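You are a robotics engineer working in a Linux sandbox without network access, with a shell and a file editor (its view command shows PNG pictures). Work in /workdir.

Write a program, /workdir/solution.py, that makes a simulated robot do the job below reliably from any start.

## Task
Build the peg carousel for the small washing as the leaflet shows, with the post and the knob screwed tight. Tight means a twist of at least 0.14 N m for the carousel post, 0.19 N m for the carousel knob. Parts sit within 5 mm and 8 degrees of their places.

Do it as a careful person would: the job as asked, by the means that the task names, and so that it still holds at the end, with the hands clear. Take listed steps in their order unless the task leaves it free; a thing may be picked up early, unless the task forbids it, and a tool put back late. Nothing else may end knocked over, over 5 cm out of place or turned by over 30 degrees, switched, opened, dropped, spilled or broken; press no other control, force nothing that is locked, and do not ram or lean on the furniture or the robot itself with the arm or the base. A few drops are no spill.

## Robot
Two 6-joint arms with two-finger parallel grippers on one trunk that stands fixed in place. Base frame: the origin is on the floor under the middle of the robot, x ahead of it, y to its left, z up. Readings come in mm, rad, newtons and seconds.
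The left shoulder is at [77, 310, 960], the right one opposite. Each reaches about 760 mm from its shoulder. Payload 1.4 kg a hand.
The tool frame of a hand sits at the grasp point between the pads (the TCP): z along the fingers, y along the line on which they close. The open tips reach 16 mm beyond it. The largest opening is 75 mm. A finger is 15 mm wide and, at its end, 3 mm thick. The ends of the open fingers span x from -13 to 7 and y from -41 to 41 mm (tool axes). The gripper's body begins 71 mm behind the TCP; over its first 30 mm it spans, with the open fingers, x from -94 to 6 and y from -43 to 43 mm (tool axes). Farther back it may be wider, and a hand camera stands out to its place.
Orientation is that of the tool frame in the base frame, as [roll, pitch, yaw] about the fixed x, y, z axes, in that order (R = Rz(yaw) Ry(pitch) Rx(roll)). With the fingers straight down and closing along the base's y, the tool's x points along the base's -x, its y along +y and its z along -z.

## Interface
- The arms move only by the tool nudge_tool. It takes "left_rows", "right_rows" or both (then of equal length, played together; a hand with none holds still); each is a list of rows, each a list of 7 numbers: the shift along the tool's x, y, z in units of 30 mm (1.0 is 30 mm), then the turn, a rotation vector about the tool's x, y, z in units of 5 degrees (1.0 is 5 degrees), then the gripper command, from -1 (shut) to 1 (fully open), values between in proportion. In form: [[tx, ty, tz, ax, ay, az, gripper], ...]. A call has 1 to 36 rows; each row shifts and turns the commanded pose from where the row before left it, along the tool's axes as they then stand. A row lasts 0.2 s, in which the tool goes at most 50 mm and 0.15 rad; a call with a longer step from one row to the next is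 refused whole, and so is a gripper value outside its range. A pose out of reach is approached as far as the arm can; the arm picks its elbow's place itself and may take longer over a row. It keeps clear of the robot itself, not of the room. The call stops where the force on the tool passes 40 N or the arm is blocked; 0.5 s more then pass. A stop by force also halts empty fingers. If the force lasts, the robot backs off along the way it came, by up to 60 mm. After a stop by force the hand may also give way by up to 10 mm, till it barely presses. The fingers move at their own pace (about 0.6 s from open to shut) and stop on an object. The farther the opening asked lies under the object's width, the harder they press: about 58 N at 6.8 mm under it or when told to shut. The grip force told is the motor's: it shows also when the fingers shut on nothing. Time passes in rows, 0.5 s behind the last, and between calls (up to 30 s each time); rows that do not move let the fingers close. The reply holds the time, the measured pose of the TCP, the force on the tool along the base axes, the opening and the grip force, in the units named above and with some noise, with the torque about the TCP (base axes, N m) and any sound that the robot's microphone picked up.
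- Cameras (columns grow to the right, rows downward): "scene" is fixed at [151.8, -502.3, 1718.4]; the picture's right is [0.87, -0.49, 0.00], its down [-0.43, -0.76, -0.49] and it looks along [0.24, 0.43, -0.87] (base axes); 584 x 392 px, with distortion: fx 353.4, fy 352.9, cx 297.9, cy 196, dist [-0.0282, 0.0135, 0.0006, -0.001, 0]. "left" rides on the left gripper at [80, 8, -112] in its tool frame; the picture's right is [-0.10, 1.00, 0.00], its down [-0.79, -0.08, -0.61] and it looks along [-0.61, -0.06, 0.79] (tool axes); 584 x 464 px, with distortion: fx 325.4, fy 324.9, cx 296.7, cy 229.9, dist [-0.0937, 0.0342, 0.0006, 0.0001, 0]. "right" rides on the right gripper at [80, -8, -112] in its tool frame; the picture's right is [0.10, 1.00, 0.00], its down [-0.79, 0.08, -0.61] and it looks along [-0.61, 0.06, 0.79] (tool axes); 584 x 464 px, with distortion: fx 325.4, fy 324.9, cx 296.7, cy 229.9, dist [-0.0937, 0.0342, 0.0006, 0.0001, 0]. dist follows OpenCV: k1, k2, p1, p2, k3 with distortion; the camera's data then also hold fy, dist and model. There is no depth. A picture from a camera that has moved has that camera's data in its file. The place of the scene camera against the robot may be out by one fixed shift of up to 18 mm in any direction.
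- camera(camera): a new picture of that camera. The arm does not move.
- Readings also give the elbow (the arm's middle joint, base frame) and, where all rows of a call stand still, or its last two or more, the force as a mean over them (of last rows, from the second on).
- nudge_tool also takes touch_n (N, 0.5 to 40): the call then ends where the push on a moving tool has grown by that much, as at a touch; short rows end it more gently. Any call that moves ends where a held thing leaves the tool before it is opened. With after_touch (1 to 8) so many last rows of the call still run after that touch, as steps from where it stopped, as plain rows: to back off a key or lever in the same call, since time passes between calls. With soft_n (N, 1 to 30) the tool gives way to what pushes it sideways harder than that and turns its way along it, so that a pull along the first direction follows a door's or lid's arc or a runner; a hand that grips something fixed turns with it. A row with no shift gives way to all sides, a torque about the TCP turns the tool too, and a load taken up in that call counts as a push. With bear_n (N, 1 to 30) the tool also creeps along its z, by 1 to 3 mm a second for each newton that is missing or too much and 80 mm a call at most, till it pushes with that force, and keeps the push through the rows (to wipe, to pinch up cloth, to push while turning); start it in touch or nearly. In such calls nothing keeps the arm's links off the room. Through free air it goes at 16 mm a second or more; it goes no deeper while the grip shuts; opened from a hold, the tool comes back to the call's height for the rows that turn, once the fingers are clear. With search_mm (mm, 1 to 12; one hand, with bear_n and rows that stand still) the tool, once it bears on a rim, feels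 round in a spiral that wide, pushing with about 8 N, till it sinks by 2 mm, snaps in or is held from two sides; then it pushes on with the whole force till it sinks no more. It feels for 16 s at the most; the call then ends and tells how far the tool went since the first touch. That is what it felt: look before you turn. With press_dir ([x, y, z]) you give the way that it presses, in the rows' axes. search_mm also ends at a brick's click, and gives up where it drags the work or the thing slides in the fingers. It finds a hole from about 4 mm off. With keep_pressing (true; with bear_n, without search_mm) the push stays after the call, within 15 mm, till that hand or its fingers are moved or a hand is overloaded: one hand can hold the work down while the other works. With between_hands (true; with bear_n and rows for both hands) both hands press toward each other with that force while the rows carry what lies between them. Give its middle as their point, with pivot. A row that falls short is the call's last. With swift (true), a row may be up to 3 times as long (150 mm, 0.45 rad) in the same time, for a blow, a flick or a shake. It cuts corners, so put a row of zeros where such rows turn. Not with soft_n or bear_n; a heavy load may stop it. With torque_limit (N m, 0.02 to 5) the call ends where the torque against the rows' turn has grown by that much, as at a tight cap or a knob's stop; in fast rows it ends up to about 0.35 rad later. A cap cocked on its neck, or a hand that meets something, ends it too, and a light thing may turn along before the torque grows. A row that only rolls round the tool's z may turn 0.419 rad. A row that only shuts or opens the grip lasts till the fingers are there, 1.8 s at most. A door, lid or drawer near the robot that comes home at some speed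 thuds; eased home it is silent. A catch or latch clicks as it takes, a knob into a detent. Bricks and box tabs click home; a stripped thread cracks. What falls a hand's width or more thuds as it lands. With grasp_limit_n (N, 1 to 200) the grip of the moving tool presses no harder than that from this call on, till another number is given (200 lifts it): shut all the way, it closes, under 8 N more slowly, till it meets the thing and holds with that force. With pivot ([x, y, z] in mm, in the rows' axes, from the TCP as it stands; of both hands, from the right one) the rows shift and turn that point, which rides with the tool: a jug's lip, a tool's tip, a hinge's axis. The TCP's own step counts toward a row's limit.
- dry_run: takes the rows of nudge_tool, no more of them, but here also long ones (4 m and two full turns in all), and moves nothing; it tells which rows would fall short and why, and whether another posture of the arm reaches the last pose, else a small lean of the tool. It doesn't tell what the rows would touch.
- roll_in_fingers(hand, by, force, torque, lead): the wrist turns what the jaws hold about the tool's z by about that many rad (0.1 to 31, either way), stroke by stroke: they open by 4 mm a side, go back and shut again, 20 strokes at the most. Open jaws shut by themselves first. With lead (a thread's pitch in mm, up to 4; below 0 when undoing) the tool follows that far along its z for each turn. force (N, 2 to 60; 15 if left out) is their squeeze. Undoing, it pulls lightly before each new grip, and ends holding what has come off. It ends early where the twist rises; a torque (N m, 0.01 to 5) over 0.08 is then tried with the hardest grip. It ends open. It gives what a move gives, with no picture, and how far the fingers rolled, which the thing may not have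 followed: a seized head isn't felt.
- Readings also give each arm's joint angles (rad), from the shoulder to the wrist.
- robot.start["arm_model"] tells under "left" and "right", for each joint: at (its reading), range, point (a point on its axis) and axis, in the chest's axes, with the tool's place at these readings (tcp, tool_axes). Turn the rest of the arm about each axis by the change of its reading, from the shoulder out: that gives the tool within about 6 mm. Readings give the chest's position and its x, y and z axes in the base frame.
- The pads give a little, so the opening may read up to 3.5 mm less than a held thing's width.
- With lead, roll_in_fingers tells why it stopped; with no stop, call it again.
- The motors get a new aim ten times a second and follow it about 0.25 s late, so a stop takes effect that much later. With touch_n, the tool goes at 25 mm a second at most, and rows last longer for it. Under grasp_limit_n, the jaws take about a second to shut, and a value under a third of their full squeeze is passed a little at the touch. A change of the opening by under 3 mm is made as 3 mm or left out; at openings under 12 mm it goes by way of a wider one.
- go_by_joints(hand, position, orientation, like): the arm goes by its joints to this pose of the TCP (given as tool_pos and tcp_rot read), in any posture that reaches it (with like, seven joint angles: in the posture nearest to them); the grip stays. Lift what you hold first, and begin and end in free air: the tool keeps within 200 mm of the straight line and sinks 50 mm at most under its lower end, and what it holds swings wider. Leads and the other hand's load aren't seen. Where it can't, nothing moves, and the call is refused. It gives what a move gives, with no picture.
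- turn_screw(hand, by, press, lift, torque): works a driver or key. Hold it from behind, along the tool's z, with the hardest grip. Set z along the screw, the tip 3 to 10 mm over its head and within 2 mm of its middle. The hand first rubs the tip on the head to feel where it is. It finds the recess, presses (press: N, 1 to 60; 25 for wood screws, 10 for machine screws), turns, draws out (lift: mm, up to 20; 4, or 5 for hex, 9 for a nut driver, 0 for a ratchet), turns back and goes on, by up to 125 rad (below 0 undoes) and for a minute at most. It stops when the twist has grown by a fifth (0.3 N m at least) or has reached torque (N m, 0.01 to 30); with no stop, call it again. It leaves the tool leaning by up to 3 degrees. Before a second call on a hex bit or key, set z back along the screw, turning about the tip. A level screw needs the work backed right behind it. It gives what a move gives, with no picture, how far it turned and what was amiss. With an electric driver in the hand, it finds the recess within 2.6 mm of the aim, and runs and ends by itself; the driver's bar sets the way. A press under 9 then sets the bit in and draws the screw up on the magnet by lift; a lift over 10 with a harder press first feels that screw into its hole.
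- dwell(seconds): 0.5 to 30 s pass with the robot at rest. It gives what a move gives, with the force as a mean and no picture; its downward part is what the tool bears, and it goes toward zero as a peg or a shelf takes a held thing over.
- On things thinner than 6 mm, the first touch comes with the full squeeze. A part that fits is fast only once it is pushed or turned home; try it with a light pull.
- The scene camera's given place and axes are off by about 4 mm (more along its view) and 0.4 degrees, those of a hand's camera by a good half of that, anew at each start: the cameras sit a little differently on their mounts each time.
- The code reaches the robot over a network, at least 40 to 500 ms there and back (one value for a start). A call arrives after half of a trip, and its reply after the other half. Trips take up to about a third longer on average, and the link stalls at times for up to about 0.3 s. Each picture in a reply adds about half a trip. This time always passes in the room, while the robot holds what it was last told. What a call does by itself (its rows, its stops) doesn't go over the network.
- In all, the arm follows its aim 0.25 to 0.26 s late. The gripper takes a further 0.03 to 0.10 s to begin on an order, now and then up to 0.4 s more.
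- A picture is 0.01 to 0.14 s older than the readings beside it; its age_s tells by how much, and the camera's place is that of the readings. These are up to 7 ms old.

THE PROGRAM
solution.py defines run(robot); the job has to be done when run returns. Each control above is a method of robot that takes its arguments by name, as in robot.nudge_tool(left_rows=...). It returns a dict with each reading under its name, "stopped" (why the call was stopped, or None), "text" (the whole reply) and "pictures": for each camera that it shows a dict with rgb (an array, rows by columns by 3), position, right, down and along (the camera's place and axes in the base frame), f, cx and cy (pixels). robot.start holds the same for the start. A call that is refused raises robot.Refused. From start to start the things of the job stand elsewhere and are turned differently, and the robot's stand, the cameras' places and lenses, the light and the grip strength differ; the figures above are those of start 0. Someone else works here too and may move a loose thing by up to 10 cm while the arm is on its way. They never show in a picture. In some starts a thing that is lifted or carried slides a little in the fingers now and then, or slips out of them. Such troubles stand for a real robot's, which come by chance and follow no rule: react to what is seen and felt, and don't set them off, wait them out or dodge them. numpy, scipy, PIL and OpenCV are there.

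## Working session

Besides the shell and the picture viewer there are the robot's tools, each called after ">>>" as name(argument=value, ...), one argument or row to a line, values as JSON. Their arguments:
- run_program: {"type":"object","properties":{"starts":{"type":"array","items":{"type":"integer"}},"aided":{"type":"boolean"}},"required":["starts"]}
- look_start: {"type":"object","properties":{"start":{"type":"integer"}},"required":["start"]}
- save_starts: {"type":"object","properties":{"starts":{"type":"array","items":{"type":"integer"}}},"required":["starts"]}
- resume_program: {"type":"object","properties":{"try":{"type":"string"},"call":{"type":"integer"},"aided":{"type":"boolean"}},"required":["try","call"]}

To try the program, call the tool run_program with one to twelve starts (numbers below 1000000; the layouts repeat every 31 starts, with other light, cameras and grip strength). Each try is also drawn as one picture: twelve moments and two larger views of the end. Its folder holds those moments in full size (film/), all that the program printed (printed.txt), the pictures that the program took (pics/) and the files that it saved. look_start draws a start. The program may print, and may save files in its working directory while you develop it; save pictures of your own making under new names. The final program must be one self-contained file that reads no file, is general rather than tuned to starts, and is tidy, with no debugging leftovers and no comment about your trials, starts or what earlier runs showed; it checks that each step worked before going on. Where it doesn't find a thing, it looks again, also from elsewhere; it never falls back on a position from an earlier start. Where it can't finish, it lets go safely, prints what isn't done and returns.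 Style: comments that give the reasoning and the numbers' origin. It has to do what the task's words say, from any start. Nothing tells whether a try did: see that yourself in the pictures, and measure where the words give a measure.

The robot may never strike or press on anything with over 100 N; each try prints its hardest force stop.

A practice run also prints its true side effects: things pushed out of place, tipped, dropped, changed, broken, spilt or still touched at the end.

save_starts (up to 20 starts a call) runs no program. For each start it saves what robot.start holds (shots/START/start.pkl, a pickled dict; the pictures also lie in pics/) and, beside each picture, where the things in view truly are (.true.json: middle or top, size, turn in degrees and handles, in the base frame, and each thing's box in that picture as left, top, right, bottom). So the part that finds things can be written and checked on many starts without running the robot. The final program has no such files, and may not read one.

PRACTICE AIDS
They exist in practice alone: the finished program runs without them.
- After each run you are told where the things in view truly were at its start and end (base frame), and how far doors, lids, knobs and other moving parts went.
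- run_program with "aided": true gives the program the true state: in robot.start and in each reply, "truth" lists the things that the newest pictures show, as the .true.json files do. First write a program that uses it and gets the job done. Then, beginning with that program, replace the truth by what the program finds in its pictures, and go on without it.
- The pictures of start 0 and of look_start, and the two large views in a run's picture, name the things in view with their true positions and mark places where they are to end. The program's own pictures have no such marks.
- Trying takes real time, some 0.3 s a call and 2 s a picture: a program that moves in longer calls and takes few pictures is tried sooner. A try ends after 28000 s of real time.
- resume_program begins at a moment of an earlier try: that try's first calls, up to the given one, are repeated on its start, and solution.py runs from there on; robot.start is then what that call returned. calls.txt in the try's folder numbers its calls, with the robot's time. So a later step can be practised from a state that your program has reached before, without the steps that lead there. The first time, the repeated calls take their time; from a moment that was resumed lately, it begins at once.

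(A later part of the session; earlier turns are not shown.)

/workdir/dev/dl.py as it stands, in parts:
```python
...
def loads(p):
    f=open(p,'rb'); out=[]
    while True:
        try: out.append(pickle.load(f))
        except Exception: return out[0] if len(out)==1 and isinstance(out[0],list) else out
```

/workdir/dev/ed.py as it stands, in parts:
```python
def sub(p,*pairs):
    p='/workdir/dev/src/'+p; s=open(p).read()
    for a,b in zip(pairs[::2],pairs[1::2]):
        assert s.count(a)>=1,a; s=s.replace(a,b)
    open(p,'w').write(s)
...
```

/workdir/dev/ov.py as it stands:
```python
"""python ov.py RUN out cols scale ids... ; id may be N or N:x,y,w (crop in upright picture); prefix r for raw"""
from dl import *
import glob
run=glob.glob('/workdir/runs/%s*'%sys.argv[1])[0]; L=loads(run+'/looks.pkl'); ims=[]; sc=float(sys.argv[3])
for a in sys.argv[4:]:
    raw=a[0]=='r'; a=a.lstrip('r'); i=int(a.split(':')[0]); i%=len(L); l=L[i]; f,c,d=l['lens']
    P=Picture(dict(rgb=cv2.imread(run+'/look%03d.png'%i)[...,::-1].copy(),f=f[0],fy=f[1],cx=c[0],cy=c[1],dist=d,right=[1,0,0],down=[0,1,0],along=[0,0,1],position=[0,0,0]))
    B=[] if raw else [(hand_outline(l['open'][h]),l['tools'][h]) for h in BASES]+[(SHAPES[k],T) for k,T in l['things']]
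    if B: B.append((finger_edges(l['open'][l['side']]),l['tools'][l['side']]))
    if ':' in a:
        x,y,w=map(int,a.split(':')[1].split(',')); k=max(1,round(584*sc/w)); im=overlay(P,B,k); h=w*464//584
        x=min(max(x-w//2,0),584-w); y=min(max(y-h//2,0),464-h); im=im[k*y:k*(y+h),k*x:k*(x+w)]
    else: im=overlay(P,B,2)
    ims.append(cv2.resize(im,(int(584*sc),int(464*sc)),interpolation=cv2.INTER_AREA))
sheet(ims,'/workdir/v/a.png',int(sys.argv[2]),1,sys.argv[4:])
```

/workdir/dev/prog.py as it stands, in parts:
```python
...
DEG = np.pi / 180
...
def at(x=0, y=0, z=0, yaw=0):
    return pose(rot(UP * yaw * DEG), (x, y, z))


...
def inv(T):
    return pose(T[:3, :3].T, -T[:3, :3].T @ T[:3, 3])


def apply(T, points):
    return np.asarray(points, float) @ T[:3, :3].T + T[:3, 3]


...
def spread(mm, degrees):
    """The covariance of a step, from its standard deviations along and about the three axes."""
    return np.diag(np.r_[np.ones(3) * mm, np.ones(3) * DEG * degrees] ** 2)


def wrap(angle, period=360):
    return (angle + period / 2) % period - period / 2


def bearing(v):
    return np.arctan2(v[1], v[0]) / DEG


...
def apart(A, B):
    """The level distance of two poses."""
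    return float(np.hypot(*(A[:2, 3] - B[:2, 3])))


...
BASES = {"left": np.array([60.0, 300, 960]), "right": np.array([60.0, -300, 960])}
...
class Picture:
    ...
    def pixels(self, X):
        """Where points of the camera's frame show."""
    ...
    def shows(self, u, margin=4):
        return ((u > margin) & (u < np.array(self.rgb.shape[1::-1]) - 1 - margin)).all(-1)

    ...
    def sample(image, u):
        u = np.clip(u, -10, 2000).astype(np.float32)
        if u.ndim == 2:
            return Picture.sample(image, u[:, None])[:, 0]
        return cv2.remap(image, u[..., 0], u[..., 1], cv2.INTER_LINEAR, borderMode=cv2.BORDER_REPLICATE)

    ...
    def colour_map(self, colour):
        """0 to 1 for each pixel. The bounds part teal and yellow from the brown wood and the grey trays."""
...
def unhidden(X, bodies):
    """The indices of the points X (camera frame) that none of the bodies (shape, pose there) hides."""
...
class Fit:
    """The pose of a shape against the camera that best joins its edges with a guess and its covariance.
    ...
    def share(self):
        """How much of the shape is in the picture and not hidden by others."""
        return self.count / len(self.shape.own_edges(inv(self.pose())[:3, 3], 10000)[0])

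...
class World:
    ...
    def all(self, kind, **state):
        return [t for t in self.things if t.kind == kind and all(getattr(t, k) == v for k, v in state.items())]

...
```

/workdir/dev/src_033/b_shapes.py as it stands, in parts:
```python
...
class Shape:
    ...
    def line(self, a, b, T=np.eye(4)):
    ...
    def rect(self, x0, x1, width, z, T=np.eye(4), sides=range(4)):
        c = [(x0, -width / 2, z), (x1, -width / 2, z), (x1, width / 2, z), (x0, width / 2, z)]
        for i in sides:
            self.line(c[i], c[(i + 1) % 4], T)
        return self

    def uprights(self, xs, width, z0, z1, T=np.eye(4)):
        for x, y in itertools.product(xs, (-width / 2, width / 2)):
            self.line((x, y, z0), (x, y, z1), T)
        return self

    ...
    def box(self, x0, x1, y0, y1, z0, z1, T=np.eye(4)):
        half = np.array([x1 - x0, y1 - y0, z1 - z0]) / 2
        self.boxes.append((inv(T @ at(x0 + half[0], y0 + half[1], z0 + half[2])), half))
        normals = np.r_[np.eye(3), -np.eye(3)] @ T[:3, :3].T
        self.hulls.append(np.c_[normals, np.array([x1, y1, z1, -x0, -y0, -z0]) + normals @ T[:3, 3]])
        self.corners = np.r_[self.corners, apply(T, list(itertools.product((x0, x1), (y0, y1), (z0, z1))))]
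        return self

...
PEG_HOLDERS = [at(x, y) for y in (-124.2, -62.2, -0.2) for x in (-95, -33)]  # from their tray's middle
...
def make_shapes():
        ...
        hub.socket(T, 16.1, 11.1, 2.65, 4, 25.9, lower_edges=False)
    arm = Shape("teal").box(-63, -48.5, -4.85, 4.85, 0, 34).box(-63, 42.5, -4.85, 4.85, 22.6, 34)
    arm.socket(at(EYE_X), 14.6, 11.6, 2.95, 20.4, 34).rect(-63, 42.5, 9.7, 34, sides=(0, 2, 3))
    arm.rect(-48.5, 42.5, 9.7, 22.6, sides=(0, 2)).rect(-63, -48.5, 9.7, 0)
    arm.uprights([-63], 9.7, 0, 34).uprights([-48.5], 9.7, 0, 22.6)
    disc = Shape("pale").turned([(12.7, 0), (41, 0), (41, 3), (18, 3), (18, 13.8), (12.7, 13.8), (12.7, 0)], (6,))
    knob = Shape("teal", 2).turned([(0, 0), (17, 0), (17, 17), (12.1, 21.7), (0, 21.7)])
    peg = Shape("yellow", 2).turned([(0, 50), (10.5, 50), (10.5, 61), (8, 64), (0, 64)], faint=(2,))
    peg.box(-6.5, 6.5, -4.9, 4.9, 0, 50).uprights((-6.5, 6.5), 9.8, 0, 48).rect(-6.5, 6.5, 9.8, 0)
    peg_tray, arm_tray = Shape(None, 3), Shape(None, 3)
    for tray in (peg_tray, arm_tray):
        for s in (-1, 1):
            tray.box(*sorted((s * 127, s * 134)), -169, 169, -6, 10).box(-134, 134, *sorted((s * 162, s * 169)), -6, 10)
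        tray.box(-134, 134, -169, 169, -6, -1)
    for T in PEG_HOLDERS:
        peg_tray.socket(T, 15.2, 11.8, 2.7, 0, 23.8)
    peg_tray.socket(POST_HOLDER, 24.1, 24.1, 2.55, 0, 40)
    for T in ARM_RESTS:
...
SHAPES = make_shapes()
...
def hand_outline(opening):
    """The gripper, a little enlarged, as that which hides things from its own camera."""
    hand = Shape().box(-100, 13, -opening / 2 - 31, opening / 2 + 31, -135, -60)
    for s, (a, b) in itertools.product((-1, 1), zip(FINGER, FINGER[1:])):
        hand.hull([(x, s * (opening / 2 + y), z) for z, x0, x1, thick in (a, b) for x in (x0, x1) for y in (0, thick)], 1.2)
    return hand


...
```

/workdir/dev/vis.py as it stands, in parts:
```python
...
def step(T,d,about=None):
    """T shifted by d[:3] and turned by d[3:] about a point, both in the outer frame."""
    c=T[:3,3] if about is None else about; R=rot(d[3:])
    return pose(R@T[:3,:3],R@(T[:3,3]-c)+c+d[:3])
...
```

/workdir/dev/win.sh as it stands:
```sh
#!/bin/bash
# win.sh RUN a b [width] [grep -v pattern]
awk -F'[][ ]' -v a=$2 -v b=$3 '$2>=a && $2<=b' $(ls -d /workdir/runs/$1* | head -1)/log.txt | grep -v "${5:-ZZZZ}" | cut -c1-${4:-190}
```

```bash
cd /workdir/dev; cat > e42.py <<'EOF'
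from ed import *
sub('b_shapes.py','''    peg.box(-6.5, 6.5, -4.9, 4.9, 0, 50).uprights((-6.5, 6.5), 9.8, 0, 48).rect(-6.5, 6.5, 9.8, 0)
''','''    peg.box(-4.5, 4.5, -4.9, 4.9, 0, 50).box(-6.5, 6.5, -4.9, 4.9, 3, 50).uprights((-6.5, 6.5), 9.8, 4, 48).rect(-4.5, 4.5, 9.8, 0)
    for y in (-4.9, 4.9):  # the wide faces show the round spring and the gap over it
        spring = [(2.8 * np.sin(a), y, 27 + 2.8 * np.cos(a)) for a in np.linspace(0.6, 5.7, 5)]
        for a, b in [*itertools.pairwise(spring), ((1, y, 31), (2.1, y, 46)), ((-1, y, 31), (-2.1, y, 46))]:
            peg.line(a, b)
''')
EOF
python3 e42.py; python3 build.py; cat > t22.py <<'EOF'
import glob,sys; from dl import *; from t21 import pic
FREE={'0':-2,'8':86,'12':3,'29':115}
def ridge(P,T,B,yaws):
    out=[]; z=np.r_[10.5,12.5,25.5,27,28.5,33:44:2.5]
    for a in yaws:
        X=T@at(yaw=a); s=np.sign(inv(X)[1,3]); pts=apply(X,np.array([[(x,s*4.9,h) for x in(-4.4,0,4.4)] for h in z]).reshape(-1,3))
        ok=np.zeros(len(pts),bool); ok[unhidden(pts,B)]=1; u=P.pixels(pts); ok=(ok&P.shows(u)).reshape(-1,3).all(1)
        c=P.sample(P.smooth,u).reshape(-1,3,3); n=lambda v:np.linalg.norm(v,axis=1); y=P.sample(P.colour_map('yellow'),u).reshape(-1,3)
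        r=(np.minimum(n(c[:,1]-c[:,0]),n(c[:,1]-c[:,2]))-n(c[:,0]-c[:,2]))/n(c[:,0]+c[:,2])*2*y[:,0]*y[:,2]
        out.append((np.clip(r,-.1,.4)*ok).sum()/len(z))
    return np.array(out)
rows=[]; yaws=np.arange(-90,90,5)
for r in ('0','8','12','29'):
    run='/workdir/runs/035_start'+r; L=loads(run+'/looks.pkl'); home=None
    for i,l in enumerate(L):
        tr=[T for k,T in l['things'] if k=='peg tray']
        if not tr: continue
        for j,(k,T) in enumerate(l['things']):
            if k!='peg' or np.linalg.norm(T[:3,3])>330 or T[2,3]<30: continue
            R=inv(tr[0])@T
            if abs(R[2,3])>3 or not 20<min(apart(R,H) for H in PEG_HOLDERS)<40: continue
            T=tr[0]@at(*R[:3,3],FREE[r]); P=pic(run,i,l)
            B=[(hand_outline(l['open'][h]),l['tools'][h]) for h in BASES]+[(SHAPES[kk],TT) for jj,(kk,TT) in enumerate(l['things']) if jj!=j and kk!='leaflet']
            f0=Fit(P,SHAPES['peg'],T,spread([.7,.7,.3],[.3,.3,5]),B)
            if f0.count<12 or f0.share()<.7: continue
            sc=ridge(P,T,B,yaws); fits=[Fit(P,SHAPES['peg'],T@at(yaw=a),spread([.7,.7,.3],[.3,.3,5]),B) for a in range(-90,90,15)]
            q=np.array([f.quality for f in fits]); ang=np.array([wrap(a+f.step[5]/DEG,180) for a,f in zip(range(-90,90,15),fits)])
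            eye=inv(T)[:3,3]
            print(r,i,'d%.0f az%.0f el%.0f'%(np.linalg.norm(eye),wrap(bearing(eye),180),np.arctan2(eye[2],np.hypot(*eye[:2]))/DEG),'ridge %d %.2f rival %.2f'%(yaws[sc.argmax()],sc.max(),sc[np.abs(wrap(yaws-yaws[sc.argmax()],180))>25].max()),'| fit %.0f %.2f rival %.2f'%(ang[q.argmax()],q.max(),q[np.abs(wrap(ang-ang[q.argmax()],180))>20].max()))
EOF
python3 t22.py > /tmp/o.txt; wc -l /tmp/o.txt; awk 'NR%2==1' /tmp/o.txt | head -60
```

```text
86 /tmp/o.txt
0 13 d161 az59 el71 ridge -10 0.12 rival -0.01 | fit 1 0.83 rival 0.71
0 15 d160 az43 el71 ridge -5 0.09 rival 0.01 | fit 1 0.89 rival 0.76
0 158 d176 az-55 el27 ridge -10 0.18 rival -0.01 | fit -1 0.80 rival 0.73
0 160 d157 az-51 el28 ridge 10 0.19 rival 0.02 | fit -1 0.79 rival 0.78
0 214 d225 az82 el45 ridge -10 0.22 rival 0.01 | fit -2 0.77 rival 0.67
0 320 d227 az86 el51 ridge -10 0.19 rival 0.04 | fit -1 0.84 rival 0.65
8 19 d270 az-44 el48 ridge 5 0.35 rival -0.06 | fit 1 0.91 rival 0.76
8 56 d236 az-2 el37 ridge -90 0.01 rival 0.00 | fit -0 0.95 rival 0.52
8 166 d153 az-13 el58 ridge 15 0.02 rival 0.01 | fit -1 0.83 rival 0.62
8 168 d136 az-9 el58 ridge 20 0.01 rival 0.00 | fit -0 0.85 rival 0.62
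8 222 d244 az-33 el46 ridge 0 0.23 rival -0.04 | fit -1 0.82 rival 0.78
8 224 d240 az-35 el48 ridge 0 0.29 rival -0.04 | fit -0 0.82 rival 0.80
8 246 d203 az-60 el52 ridge 0 0.40 rival -0.03 | fit 1 0.83 rival 0.78
12 55 d224 az81 el40 ridge -10 0.26 rival 0.01 | fit -12 0.59 rival 0.51
12 167 d143 az80 el48 ridge -10 0.21 rival 0.00 | fit -2 0.65 rival 0.56
12 169 d128 az87 el49 ridge -5 0.29 rival 0.00 | fit 2 0.72 rival 0.53
12 235 d235 az35 el44 ridge 5 0.21 rival 0.00 | fit 1 0.81 rival 0.75
12 249 d287 az45 el32 ridge 5 0.02 rival 0.00 | fit 24 0.67 rival 0.62
12 251 d280 az47 el36 ridge 0 0.06 rival -0.00 | fit 3 0.65 rival 0.63
12 263 d228 az13 el46 ridge -85 0.03 rival -0.00 | fit 15 0.65 rival 0.46
12 275 d304 az72 el35 ridge -5 0.18 rival -0.03 | fit 38 0.63 rival 0.60
12 277 d299 az70 el38 ridge -5 0.15 rival -0.02 | fit 37 0.66 rival 0.62
12 289 d192 az11 el38 ridge -85 0.09 rival 0.00 | fit 13 0.72 rival 0.49
29 15 d125 az-10 el69 ridge 70 -0.01 rival -0.03 | fit -3 0.80 rival 0.64
29 106 d265 az-56 el34 ridge 10 0.07 rival 0.03 | fit 0 0.83 rival 0.79
29 166 d237 az34 el21 ridge 0 0.38 rival 0.08 | fit 1 0.90 rival 0.78
29 168 d220 az37 el20 ridge 0 0.38 rival 0.14 | fit 1 0.84 rival 0.74
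29 207 d285 az-51 el34 ridge 5 0.20 rival -0.02 | fit -0 0.84 rival 0.77
29 425 d281 az-33 el37 ridge -5 0.12 rival -0.03 | fit -1 0.86 rival 0.78
29 429 d271 az-32 el35 ridge 0 0.10 rival -0.03 | fit -1 0.86 rival 0.78
29 431 d272 az-32 el35 ridge -5 0.05 rival -0.03 | fit -1 0.86 rival 0.76
29 436 d271 az-37 el31 ridge -5 0.18 rival -0.03 | fit -0 0.88 rival 0.79
29 482 d274 az-37 el35 ridge -5 0.24 rival -0.02 | fit -0 0.89 rival 0.77
29 486 d267 az-36 el33 ridge -5 0.23 rival -0.02 | fit -1 0.90 rival 0.80
29 488 d266 az-36 el33 ridge -5 0.27 rival 0.01 | fit -0 0.89 rival 0.82
29 492 d267 az-37 el33 ridge -5 0.23 rival -0.01 | fit -1 0.87 rival 0.78
29 497 d266 az-37 el33 ridge -5 0.28 rival -0.01 | fit -0 0.89 rival 0.78
29 503 d266 az-37 el32 ridge -5 0.25 rival -0.02 | fit -0 0.91 rival 0.80
29 506 d267 az-36 el24 ridge -5 0.21 rival -0.02 | fit -1 0.79 rival 0.68
29 511 d258 az-35 el20 ridge -5 0.13 rival -0.03 | fit -1 0.82 rival 0.75
29 513 d266 az-33 el23 ridge -5 0.17 rival -0.03 | fit -1 0.78 rival 0.71
29 521 d270 az-38 el22 ridge 55 -0.02 rival -0.03 | fit -3 0.56 rival 0.49
29 523 d273 az-43 el23 ridge -90 0.00 rival 0.00 | fit -45 0.52 rival 0.50
```

```bash
cd /workdir/dev; ./win.sh 035_start8 1105 1148 150 "arrive"; ./win.sh 035_start8 1271 1340 170 "arrive\|find" | head -24
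```

```text
[1105 1514s] look 303 left fing 0.85/0.0 dish 0.81/0.9 hub 0.72(c0.2)/0.4 foot 0.82(c0.2)/0.0 disc 0.95/0.0 arm 0.70/0.1 peg 0.39(c0.0)/0.3 peg 0.90/0
[1105 1514s] missing ['peg'] []
[1107 1518s] look 304 left fing 0.77/0.0 dish 0.72/1.2 foot 0.89(c0.3)/0.1 hub 0.74/0.1 disc 0.93/0.1 arm 0.85/0.4 arm 0.90/0.1 peg 0.86/0.1 arm 0.79/
[1107 1518s] missing ['peg'] []
[1109 1524s] look 305 left fing 0.92/0.0 dish 0.75(c0.4)/3.7 foot 0.92(c0.3)/0.2 peg 0.21(c0.0)/0.2 post 0.79/0.0 peg 0.55/0.1
[1109 1524s] missing ['peg'] []
[1112 1536s] look 306 right fing 0.85/0.0 dish 0.82/2.3 foot 0.95(c0.5)/0.1 hub 0.85/0.1 post 0.78/0.1 peg 0.29(c0.3)/0.4 peg 0.81/1.0 arm 0.80/0.0
[1112 1536s] missing ['peg'] []
[1115 1546s] look 307 left fing 0.86/0.0 dish 0.87/2.4 disc 0.80/0.6 hub 0.79/0.3 foot 0.79(c0.0)/0.1 arm 0.79/0.2 arm t 0.46/0.5 arm 0.82/0.2 peg 0.7
[1115 1546s] missing ['peg'] []
[1117 1550s] look 308 left fing 0.91/0.0 disc 0.76/0.9 arm 0.82/0.1 arm 0.72(c0.2)/0.2 knob 0.73/0.2 arm t 0.54/1.9 arm 0.92/0.2 peg 0.98/0.2
[1117 1550s] missing ['peg'] []
[1119 1556s] look 309 left fing 0.81/0.0 dish 0.84/3.1 foot 0.91(c0.2)/0.1 hub 0.82/0.5 disc 0.87/0.0 arm t 0.61/0.4 post 0.74/0.0 arm 0.95/0.1 peg 0.
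[1119 1556s] missing ['peg'] []
[1121 1562s] look 310 left fing 0.82/0.0 arm t 0.68/3.5
[1121 1562s] missing ['peg'] []
[1123 1567s] look 311 left fing 0.82/0.0 dish 0.80/1.2 disc 0.80/0.3 hub 0.77(c0.0)/0.1 foot 0.81/0.1 arm 0.67/0.2 arm 0.88/0.3 arm 0.91/0.1 peg 0.86/
[1123 1567s] missing ['peg'] []
[1125 1571s] look 312 left fing 0.91/0.0 disc 0.83/0.9 hub 0.79(c0.2)/0.3 dish 0.83/0.6 foot 0.90/0.0 peg t 0.81/1.0 arm 0.72/0.2 arm 0.66/0.2 arm 0.9
[1125 1571s] missing ['peg'] []
[1127 1575s] look 313 left fing 0.75/0.0 disc 0.82/1.8 hub 0.78(c0.1)/0.2 dish 0.78/0.5 arm 0.90/0.1 arm 0.91/0.1 arm 0.94/0.1 peg 0.80/0.1 arm 0.82/0
[1127 1575s] missing ['peg'] []
[1129 1580s] look 314 left fing 0.74/0.0 arm t 0.63/3.5
[1129 1580s] missing ['peg'] []
[1131 1588s] look 315 left fing 0.93/0.0 dish 0.86/3.2 foot 0.90(c0.4)/0.0 hub 0.73/0.4 peg t 0.73/0.7 post 0.72/0.0 peg 0.81/0.1 peg 0.87/0.0 peg 0.8
[1131 1588s] missing ['peg'] []
[1134 1599s] look 316 right fing 0.79/0.0 peg t 0.84/3.2 peg 0.87/0.1 peg 0.86/0.1
[1134 1599s] missing ['peg'] []
[1136 1602s] look 317 right fing 0.80/0.0 dish 0.77/4.8 foot 0.95(c0.4)/0.2 hub 0.82/0.5 peg t 0.86/0.7 peg 0.86/0.1 peg 0.86/0.1 peg 0.55/0.0
[1136 1602s] missing ['peg'] []
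[1138 1606s] look 318 right fing 0.79/0.0 peg t 0.82/2.3 peg 0.90/0.1 peg 0.88/0.0
[1138 1606s] missing ['peg'] []
[1140 1610s] look 319 right fing 0.80/0.0 peg t 0.90/5.0 peg 0.85/0.2
[1140 1610s] missing ['peg'] []
[1142 1613s] look 320 right fing 0.81/0.0 peg t 0.86/3.0 peg 0.91/0.1
[1142 1613s] missing ['peg'] []
[1144 1617s] look 321 right fing 0.82/0.0 dish 0.81/3.0 foot 0.95(c0.5)/0.2 peg t 0.90/0.8 post 0.69/0.0 arm 0.70/0.2 arm 0.87/0.1 peg 0.91/0.2 arm 0.
[1144 1617s] missing ['peg'] []
[1146 1620s] look 322 right fing 0.81/0.0 dish 0.79/5.5 foot 0.93(c0.5)/0.1 peg t 0.88/0.9 peg 0.93/0.1 peg 0.88/0.1 peg 0.94/0.0
[1146 1620s] missing ['peg'] []
[1148 1624s] look 323 right fing 0.93/0.0 peg t 0.91/6.5
[1148 1624s] missing ['peg'] []
[1148 1624s] CHECKPOINT 14 1148
[1148 1624s] ===== fitting the peg
[1148 1624s] plan 36.99 left peg grasp 30 spin 0 2
[1271 1767s] look 359 left arm 0.90/0.3 peg 0.78/0.4 arm 0.80/0.6 peg 0.88/0.2
[1271 1767s] after True [-0.    0.23  0.03 -0.73  0.02 -1.65]
[1271 1767s] CHECKPOINT 17 1271
[1271 1767s] ===== the last look
[1274 1771s] look 360 left fing 0.74/0.0 hub 0.83(c0.0)/0.5 disc 0.84/0.4 dish 0.82/0.8 arm 0.90/1.7 arm 0.94/0.6 arm 0.79/1.4 peg 0.80/0.4 peg 0.88/1.9 arm 0.91/0.3 knob
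[1276 1774s] look 361 left fing 0.72/0.0 hub 0.76(c0.1)/0.8 dish 0.80/0.3 disc 0.86/0.2 foot 0.64/0.1 arm 0.93/0.1 arm 0.97/0.5 arm 0.84/1.3 peg 0.44(c0.0)/0.3 peg 0.47(c
[1278 1781s] look 362 right fing 0.95/0.0 dish 0.80/0.9 hub 0.83/0.5 foot 0.94(c0.4)/0.1 arm 0.86/0.5 arm 0.80/0.1 peg 0.88/0.6 arm 0.78/0.2 peg 0.85/0.2 peg 0.34(c0.2)/0
[1279 1781s] look 363 left fing 0.74/0.0 hub 0.74(c0.2)/0.4 dish 0.82/0.1 disc 0.83/0.2 foot 0.70/0.0 arm 0.92/0.1 arm 0.81/0.1 arm 0.95/0.1 peg 0.39(c0.0)/0.5 peg 0.49(c
[1281 1786s] look 364 right fing 0.84/0.0 hub 0.78(c0.2)/1.8 disc 0.81/0.3 arm 0.79/0.3 arm 0.96/0.1 arm 0.83/0.3 arm 0.87/0.0 arm 0.93/0.1 peg 0.33(c0.0)/0.2 peg 0.49(c0
[1283 1790s] look 365 left fing 0.90/0.0 dish 0.87/1.4 foot 0.87(c0.2)/0.1 hub 0.81/0.2 arm 0.87/0.1 arm 0.90/0.2 peg 0.90/0.4 peg 0.30(c0.0)/0.3 peg 0.35(c0.0)/13.4 peg 
[1285 1793s] look 366 right fing 0.91/0.0 hub 0.78(c0.2)/3.5 disc 0.78/0.3 dish 0.64/0.4 arm 0.82/0.2 arm 0.93/0.2 arm 0.92/0.1 arm 0.95/0.1 peg 0.81/0.1 peg 0.25(c0.0)/0
[1288 1802s] look 367 left fing 0.85/0.0 dish 0.81/1.0 hub 0.73(c0.2)/0.3 foot 0.82(c0.2)/0.1 disc 0.95/0.0 arm 0.70/0.1 peg 0.39(c0.0)/0.2 peg 0.88/0.2 arm 0.97/0.0 arm 
[1288 1802s] missing ['peg'] []
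[1290 1805s] look 368 left fing 0.76/0.0 dish 0.76/1.4 foot 0.93(c0.3)/0.1 hub 0.78/0.2 disc 0.95/0.1 arm 0.90/0.5 arm 0.90/0.1 peg 0.88/0.1 peg 0.26(c0.0)/0.4 arm 0.92/0
[1290 1805s] missing ['peg'] []
[1292 1811s] look 369 left fing 0.93/0.0 dish 0.74(c0.4)/2.3 foot 0.92(c0.3)/0.1 peg 0.14(c0.0)/0.3 post 0.81/0.1 peg 0.63/0.2
[1292 1811s] missing ['peg'] []
[1295 1823s] look 370 right fing 0.84/0.0 dish 0.80/2.1 foot 0.95(c0.4)/0.3 hub 0.81/0.1 post 0.79/0.0 peg 0.29(c0.3)/0.3 peg 0.98/0.2 peg 0.85/0.4 arm 0.86/0.1
[1295 1823s] missing ['peg'] []
[1298 1833s] look 371 left fing 0.87/0.0 dish 0.86/2.3 disc 0.81/0.8 hub 0.80/0.3 foot 0.78(c0.0)/0.1 arm 0.79/0.2 arm t 0.46/0.4 arm 0.82/0.1 peg 0.82/0.3 knob 0.75/0.3 
[1298 1833s] missing ['peg'] []
[1300 1836s] look 372 left fing 0.87/0.0 hub 0.77(c0.2)/0.7 dish 0.89/0.4 disc 0.78/0.2 foot 0.65/0.1 arm 0.83/0.2 arm t 0.53/0.8 arm 0.88/0.1 peg 0.91/0.4 knob 0.72/0.2 
[1300 1836s] missing ['peg'] []
[1302 1842s] look 373 left fing 0.78/0.0 dish 0.82/3.6 foot 0.91(c0.3)/0.1 hub 0.84/0.4 disc 0.82/0.1 arm t 0.66/0.6 post 0.75/0.1 arm 0.88/0.1 peg 0.81(c0.4)/0.1
```

```bash
cd /workdir/dev; ./win.sh 035_start0 454 492 170 "CHECK"; echo; ./win.sh 035_start3 481 514 170 "CHECK"
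```

```text
[454 661s] look 130 right fing 0.89/0.0 hub 0.84/0.5 dish 0.71/0.4 arm 0.88/0.7 arm 0.87/1.3 arm 0.75/0.9 arm 0.77/0.5 arm 0.88/0.7 post 0.72/0.1
[454 661s] look 131 left hub 0.79/1.1 arm 0.72/0.6 arm 0.68/0.8 arm t 0.64/0.2 post 0.70/0.1 peg 0.75(c0.6)/0.4
[454 661s] after True [-0.74 -0.2  -2.92  0.62  3.07 -0.05]
[454 661s] ===== fitting the arm
[457 667s] look 132 left fing 0.74/0.0 arm 0.83/3.0 knob 0.70/0.1
[457 667s] find knob [150  39] 0.74/1.0/0
[457 667s] missing [] []
[457 667s] plan 95.71 left arm grasp 7.0 spin 0 2
[460 674s] look 133 left dish 0.19/3.9 foot 0.34(c0.5)/1.7 arm 0.08(c0.0)/5.6 arm 0.18/27.8 arm t 0.14/2.6 knob 0.05(c0.3)/2.5
[460 674s] TROUBLE the arm isn't where it was
[462 677s] look 134 right fing 0.87/0.0 hub 0.87/1.0 dish 0.69/0.5 arm 0.91/0.4 arm 0.72/0.3 arm 0.85/0.6 arm 0.82/0.1 arm 0.83/0.0 post 0.73/0.1
[462 677s] ===== fitting the arm
[465 683s] look 135 left fing 0.77/0.0 arm 0.83/3.7 knob 0.70/0.1 arm t 0.57/0.2
[465 683s] find knob [152  68] 0.70/1.0/0
[465 683s] missing [] []
[465 683s] plan 103.1 left arm grasp 7.0 spin 0 2
[468 689s] look 136 left dish 0.54/4.2 foot 0.41(c0.0)/0.3 arm 0.37(c0.0)/2.6 arm 0.30/11.6 arm t 0.13/1.2 knob 0.11/0.5
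[468 689s] TROUBLE the arm isn't where it was
[469 689s] look 137 right fing 0.85/0.0 hub 0.87/0.3 dish 0.76/0.1 arm 0.92/0.2 arm 0.70/0.2 arm 0.88/0.3 arm 0.83/0.1 arm 0.82/0.0 post 0.73/0.1
[469 689s] ===== fitting the arm
[472 696s] look 138 left fing 0.74/0.0 arm t 0.55/1.1 arm 0.78/1.9 knob 0.80/0.2
[472 696s] missing [] []
[472 696s] plan 113.39 left arm grasp 7.0 spin 0 2
[475 703s] look 139 left dish 0.21(c0.3)/0.4 foot 0.30(c0.4)/1.1 arm 0.10(c0.0)/0.8 arm 0.15(c0.0)/14.4 arm t 0.19/2.6 knob 0.12(c0.0)/1.8
[475 703s] TROUBLE the arm isn't where it was
[477 706s] look 140 right fing 0.92/0.0 hub 0.83/0.8 dish 0.82/0.5 foot 0.93(c0.0)/0.6 arm 0.79/0.2 arm 0.90/0.2 arm 0.83/0.0 post 0.67/0.1 arm 0.91/0.1 arm 0.89/0.0
[477 706s] ===== fitting the arm
[480 713s] look 141 left fing 0.73/0.0 arm 0.79/1.9 arm t 0.42/0.2 knob 0.66/0.4
[480 713s] find knob [151  65] 0.77/1.0/0
[480 713s] missing [] []
[480 713s] plan 113.73 left arm grasp 12.0 spin -140 2
[480 713s] spin -140 -140.0 left
[484 725s] look 142 left hub 0.76/2.2 arm 0.69/0.5 arm 0.74/0.3 arm 0.70/0.1 post 0.41/0.0
[487 728s] arrive left [-21.  15.  86.  72.  28.  81.] [ 1. -1.  1. -1. -1. -1.] [ 0.   -0.1   0.11  0.06 -0.01 -0.22] miss [ 0.7 -0.3 -0. ]
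[488 728s] look 143 left hub 0.72/1.5 arm 0.66/0.4 arm 0.71/0.3 arm 0.73/0.1 arm t 0.59/0.4 post 0.36/0.0

[481 623s] look 115 right fing 0.85/0.0 hub 0.80/0.5 dish 0.73/0.4 arm 0.87/1.7 post 0.81/0.2
[481 623s] look 116 left dish 0.84/1.2 hub 0.80/0.7 foot 0.79(c0.1)/0.4 arm 0.66/0.5 arm 0.85/0.6 post 0.75/0.2 peg 0.83(c0.4)/0.6
[481 623s] after True [-0.8  -0.75 -2.98 -1.61  3.04  0.04]
[481 623s] ===== fitting the arm
[481 623s] plan 91.12 right arm grasp 0 spin -70 34
[481 623s] plan 72.82 left arm grasp 30 spin 0 11
[481 623s] relay [385.6  -26.65 762.8 ]
[484 632s] look 117 left arm t 0.49/2.8 arm 0.86/2.7 arm 0.88/0.9 arm 0.80/0.1 arm 0.82/0.1 arm 0.64(c0.4)/0.2 knob 0.67/0.3
[487 635s] arrive left [ 6. 41. 92. 47. 28. 92.] [ 1.  1.  1. -1. -1. -1.] [-0.05  0.12 -0.35  0.5  -0.16 -0.05] miss [ 0.1  0.9 -0.5]
[488 635s] look 118 left arm t 0.51/1.0 arm 0.83/0.5 arm 0.86/0.3 arm 0.62(c0.3)/0.2 arm 0.63(c0.3)/0.4 arm 0.80/0.1 arm 0.75/0.1 knob 0.53/0.1
[488 635s] TROUBLE the arm isn't where it was
[490 638s] look 119 right fing 0.96/0.0 hub 0.85/1.3 dish 0.87/0.5 foot 0.90(c0.6)/0.4 arm 0.91/0.3 post 0.81/0.1
[490 638s] ===== fitting the arm
[493 644s] look 120 left fing 0.82/0.0 arm 0.95/3.4 arm 0.92/0.2 arm 0.94/0.2 knob 0.74/0.1 arm 0.74/0.1 arm t 0.70/0.0
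[493 644s] missing [] []
[493 644s] plan 95.84 right arm grasp 0 spin -60 22
[493 644s] plan 79.44 left arm grasp 30 spin 0 11
[493 644s] relay [385.57 -26.62 762.76]
[496 649s] look 121 left arm t 0.56/1.6 arm 0.81/0.4 arm 0.87/0.1 arm 0.77/0.2 arm 0.76/0.1 arm 0.59(c0.4)/0.0 knob 0.81/0.1
[499 652s] arrive left [ 6. 41. 91. 48. 29. 93.] [ 1. -1.  1. -1. -1. -1.] [-0.13 -0.26  0.25 -0.13  0.14 -0.06] miss [ 0.2  0.6 -0.9]
[500 652s] look 122 left arm t 0.50/2.1 arm 0.81/1.6 arm 0.84/0.8 arm 0.58(c0.3)/0.1 arm 0.60(c0.3)/0.4 arm 0.78/0.1 arm 0.72/0.1 knob 0.41/0.1
[500 652s] TROUBLE the arm isn't where it was
[502 654s] look 123 right fing 0.89/0.0 hub 0.79/3.0 dish 0.87/0.4 arm 0.89/0.1 post 0.80/0.1
[502 654s] ===== fitting the arm
[505 661s] look 124 left fing 0.76/0.0 arm 0.90/2.3 arm 0.92/0.3 arm 0.75/0.1 arm 0.90/0.3 arm t 0.55/0.1 arm 0.91/0.1 knob 0.86/0.1
[505 661s] missing [] []
[505 661s] plan 95.14 right arm grasp 0 spin -50 12
[505 661s] plan 81.88 left arm grasp 30 spin 0 10
[505 661s] relay [385.47 -26.62 762.76]
[508 668s] look 125 left arm t 0.54/1.7 arm 0.82/1.4 arm 0.87/0.5 arm 0.79/0.1 arm 0.66(c0.4)/0.0 arm 0.83/0.0 knob 0.79/0.1
[511 671s] arrive left [ 6. 41. 91. 48. 28. 93.] [ 1. -1.  1. -1. -1. -1.] [-0.09 -0.03 -0.26  0.44 -0.04 -0.11] miss [ 0.   0.7 -1.3]
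[512 671s] look 126 left arm t 0.48/2.1 arm 0.83/2.2 arm 0.87/0.6 arm 0.62(c0.3)/0.2 arm 0.65(c0.3)/0.4 arm 0.28/0.1 arm 0.75/0.1 knob 0.56/0.1
[512 671s] TROUBLE the arm isn't where it was
[514 674s] look 127 right fing 0.92/0.0 hub 0.82/2.3 dish 0.86/0.3 arm 0.88/0.3 post 0.77/0.1
[514 674s] ===== fitting the arm
```

```bash
cd /workdir/dev; python3 ov.py 035_start0 2 1 133 136; cp ../v/a.png ../v/b.png; python3 ov.py 035_start3 2 1 118 126; python3 -c "
import cv2,numpy as np; cv2.imwrite('/workdir/v/a.png',np.vstack([cv2.imread('/workdir/v/b.png'),cv2.imread('/workdir/v/a.png')]))"; ./win.sh 035_start8 1050 1100 150 "arrive" | grep -v "missing" | cut -c1-170 | tail -22
```

```text
[1063 1460s] pushed [ 4.73 -0.72  1.06] [1.2, 0.9, 1.1]
[1065 1466s] view [ 0.3   0.83 -0.47]
[1070 1469s] look 289 right fing 0.88/0.0 hub 0.81(c0.0)/4.2 disc 0.76/0.6 dish 0.60/0.3 arm 0.83/1.2 arm 0.90/0.4 peg* 0.48(c0.4)/2.7 peg* 0.51(c0.4)
[1070 1469s] look 290 left dish 0.81/0.7 hub 0.70(c0.5)/0.5 arm 0.55/0.4 peg* 0.33(c0.2)/10.7 peg* 0.59/10.1 arm 0.97/0.2 arm 0.88/0.6 peg 0.84/0.2 ar
[1070 1469s] hover [ 0.31 -0.86 50.54] aside [ 0.04 -0.1 ]
[1075 1473s] look 291 right fing 0.89/0.0 hub 0.76(c0.2)/0.2 disc 0.74/0.1 dish 0.62/0.1 arm 0.84/0.0 arm 0.90/0.1 peg* 0.47(c0.4)/4.4 peg* 0.47(c0.4)
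[1075 1473s] look 292 left dish 0.83/0.5 hub 0.68(c0.6)/0.2 arm 0.57/0.1 peg* 0.36(c0.2)/10.9 peg* 0.27(c0.0)/24.1 arm 0.94/0.1 arm 0.87/0.2 peg 0.81/
[1075 1473s] hover [ 0.24  0.03 52.68] aside [ 0.04 -0.1 ]
[1084 1480s] look 293 right fing 0.89/0.0 hub 0.78(c0.2)/0.3 disc 0.73/0.2 dish 0.60/0.4 arm 0.83/0.1 arm 0.91/0.3 peg* 0.36(c0.5)/2.9 peg* 0.45(c0.5)
[1084 1480s] probe [ 0.05  0.85 41.13] [-0.5, 1.3, -0.4]
[1086 1483s] look 294 right fing 0.86/0.0 hub 0.78(c0.2)/0.2 disc 0.80/0.0 dish 0.60/0.1 arm 0.80/0.2 arm 0.91/0.1 peg* 0.41(c0.5)/6.4 peg* 0.40(c0.5)
[1086 1483s] pushed [ 0.83  0.75 -1.27] [0.4, 0.6, 1.3]
[1087 1485s] TEXT ['heard: thud, thud, thud, thud'] 
[1088 1486s] TEXT ['heard: thud'] 
[1090 1486s] look 295 right fing 0.86/0.0 hub 0.78(c0.2)/0.3 disc 0.79/0.1 dish 0.63/0.2 arm 0.86/0.7 arm 0.89/0.7 peg 0.21(c0.0)/0.1 peg 0.33(c0.0)/1
[1090 1486s] look 296 left dish 0.81/0.5 hub 0.77(c0.3)/0.3 foot 0.86(c0.3)/0.3 arm 0.91/0.3 peg 0.27(c0.0)/1.4 peg 0.36(c0.0)/12.3 peg 0.65(c0.0)/16.
[1090 1486s] after False [0. 0. 0. 0. 0. 0.]
[1093 1490s] look 297 left fing 0.72/0.0 hub 0.75(c0.1)/0.4 dish 0.80/0.2 disc 0.85/0.4 foot 0.76/0.1 arm 0.94/0.6 arm 0.97/0.1 arm 0.83/0.3 arm 0.82/
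[1095 1493s] look 298 right fing 0.93/0.0 dish 0.81/3.3 foot 0.94(c0.5)/0.2 hub 0.84/0.5 arm 0.80/0.4 arm 0.87/0.2 arm 0.81/0.1 peg 0.84/0.6 peg 0.29(
[1096 1493s] look 299 left fing 0.72/0.0 hub 0.76(c0.2)/0.2 dish 0.80/0.1 disc 0.84/0.1 foot 0.79/0.0 arm 0.94/0.3 arm 0.96/0.0 arm 0.83/0.1 arm 0.83/
[1098 1498s] look 300 right fing 0.85/0.0 hub 0.78(c0.2)/1.4 disc 0.75/0.2 arm 0.79/0.2 arm 0.85/1.1 arm 0.94/0.8 arm 0.84/0.1 arm 0.93/0.3 peg 0.41(c
[1100 1503s] look 301 left fing 0.90/0.0 dish 0.85/2.3 foot 0.87(c0.2)/0.1 arm 0.87/0.4 arm 0.90/0.4 arm 0.84/0.1 peg 0.88/0.8 peg 0.28(c0.0)/0.2 peg 
```

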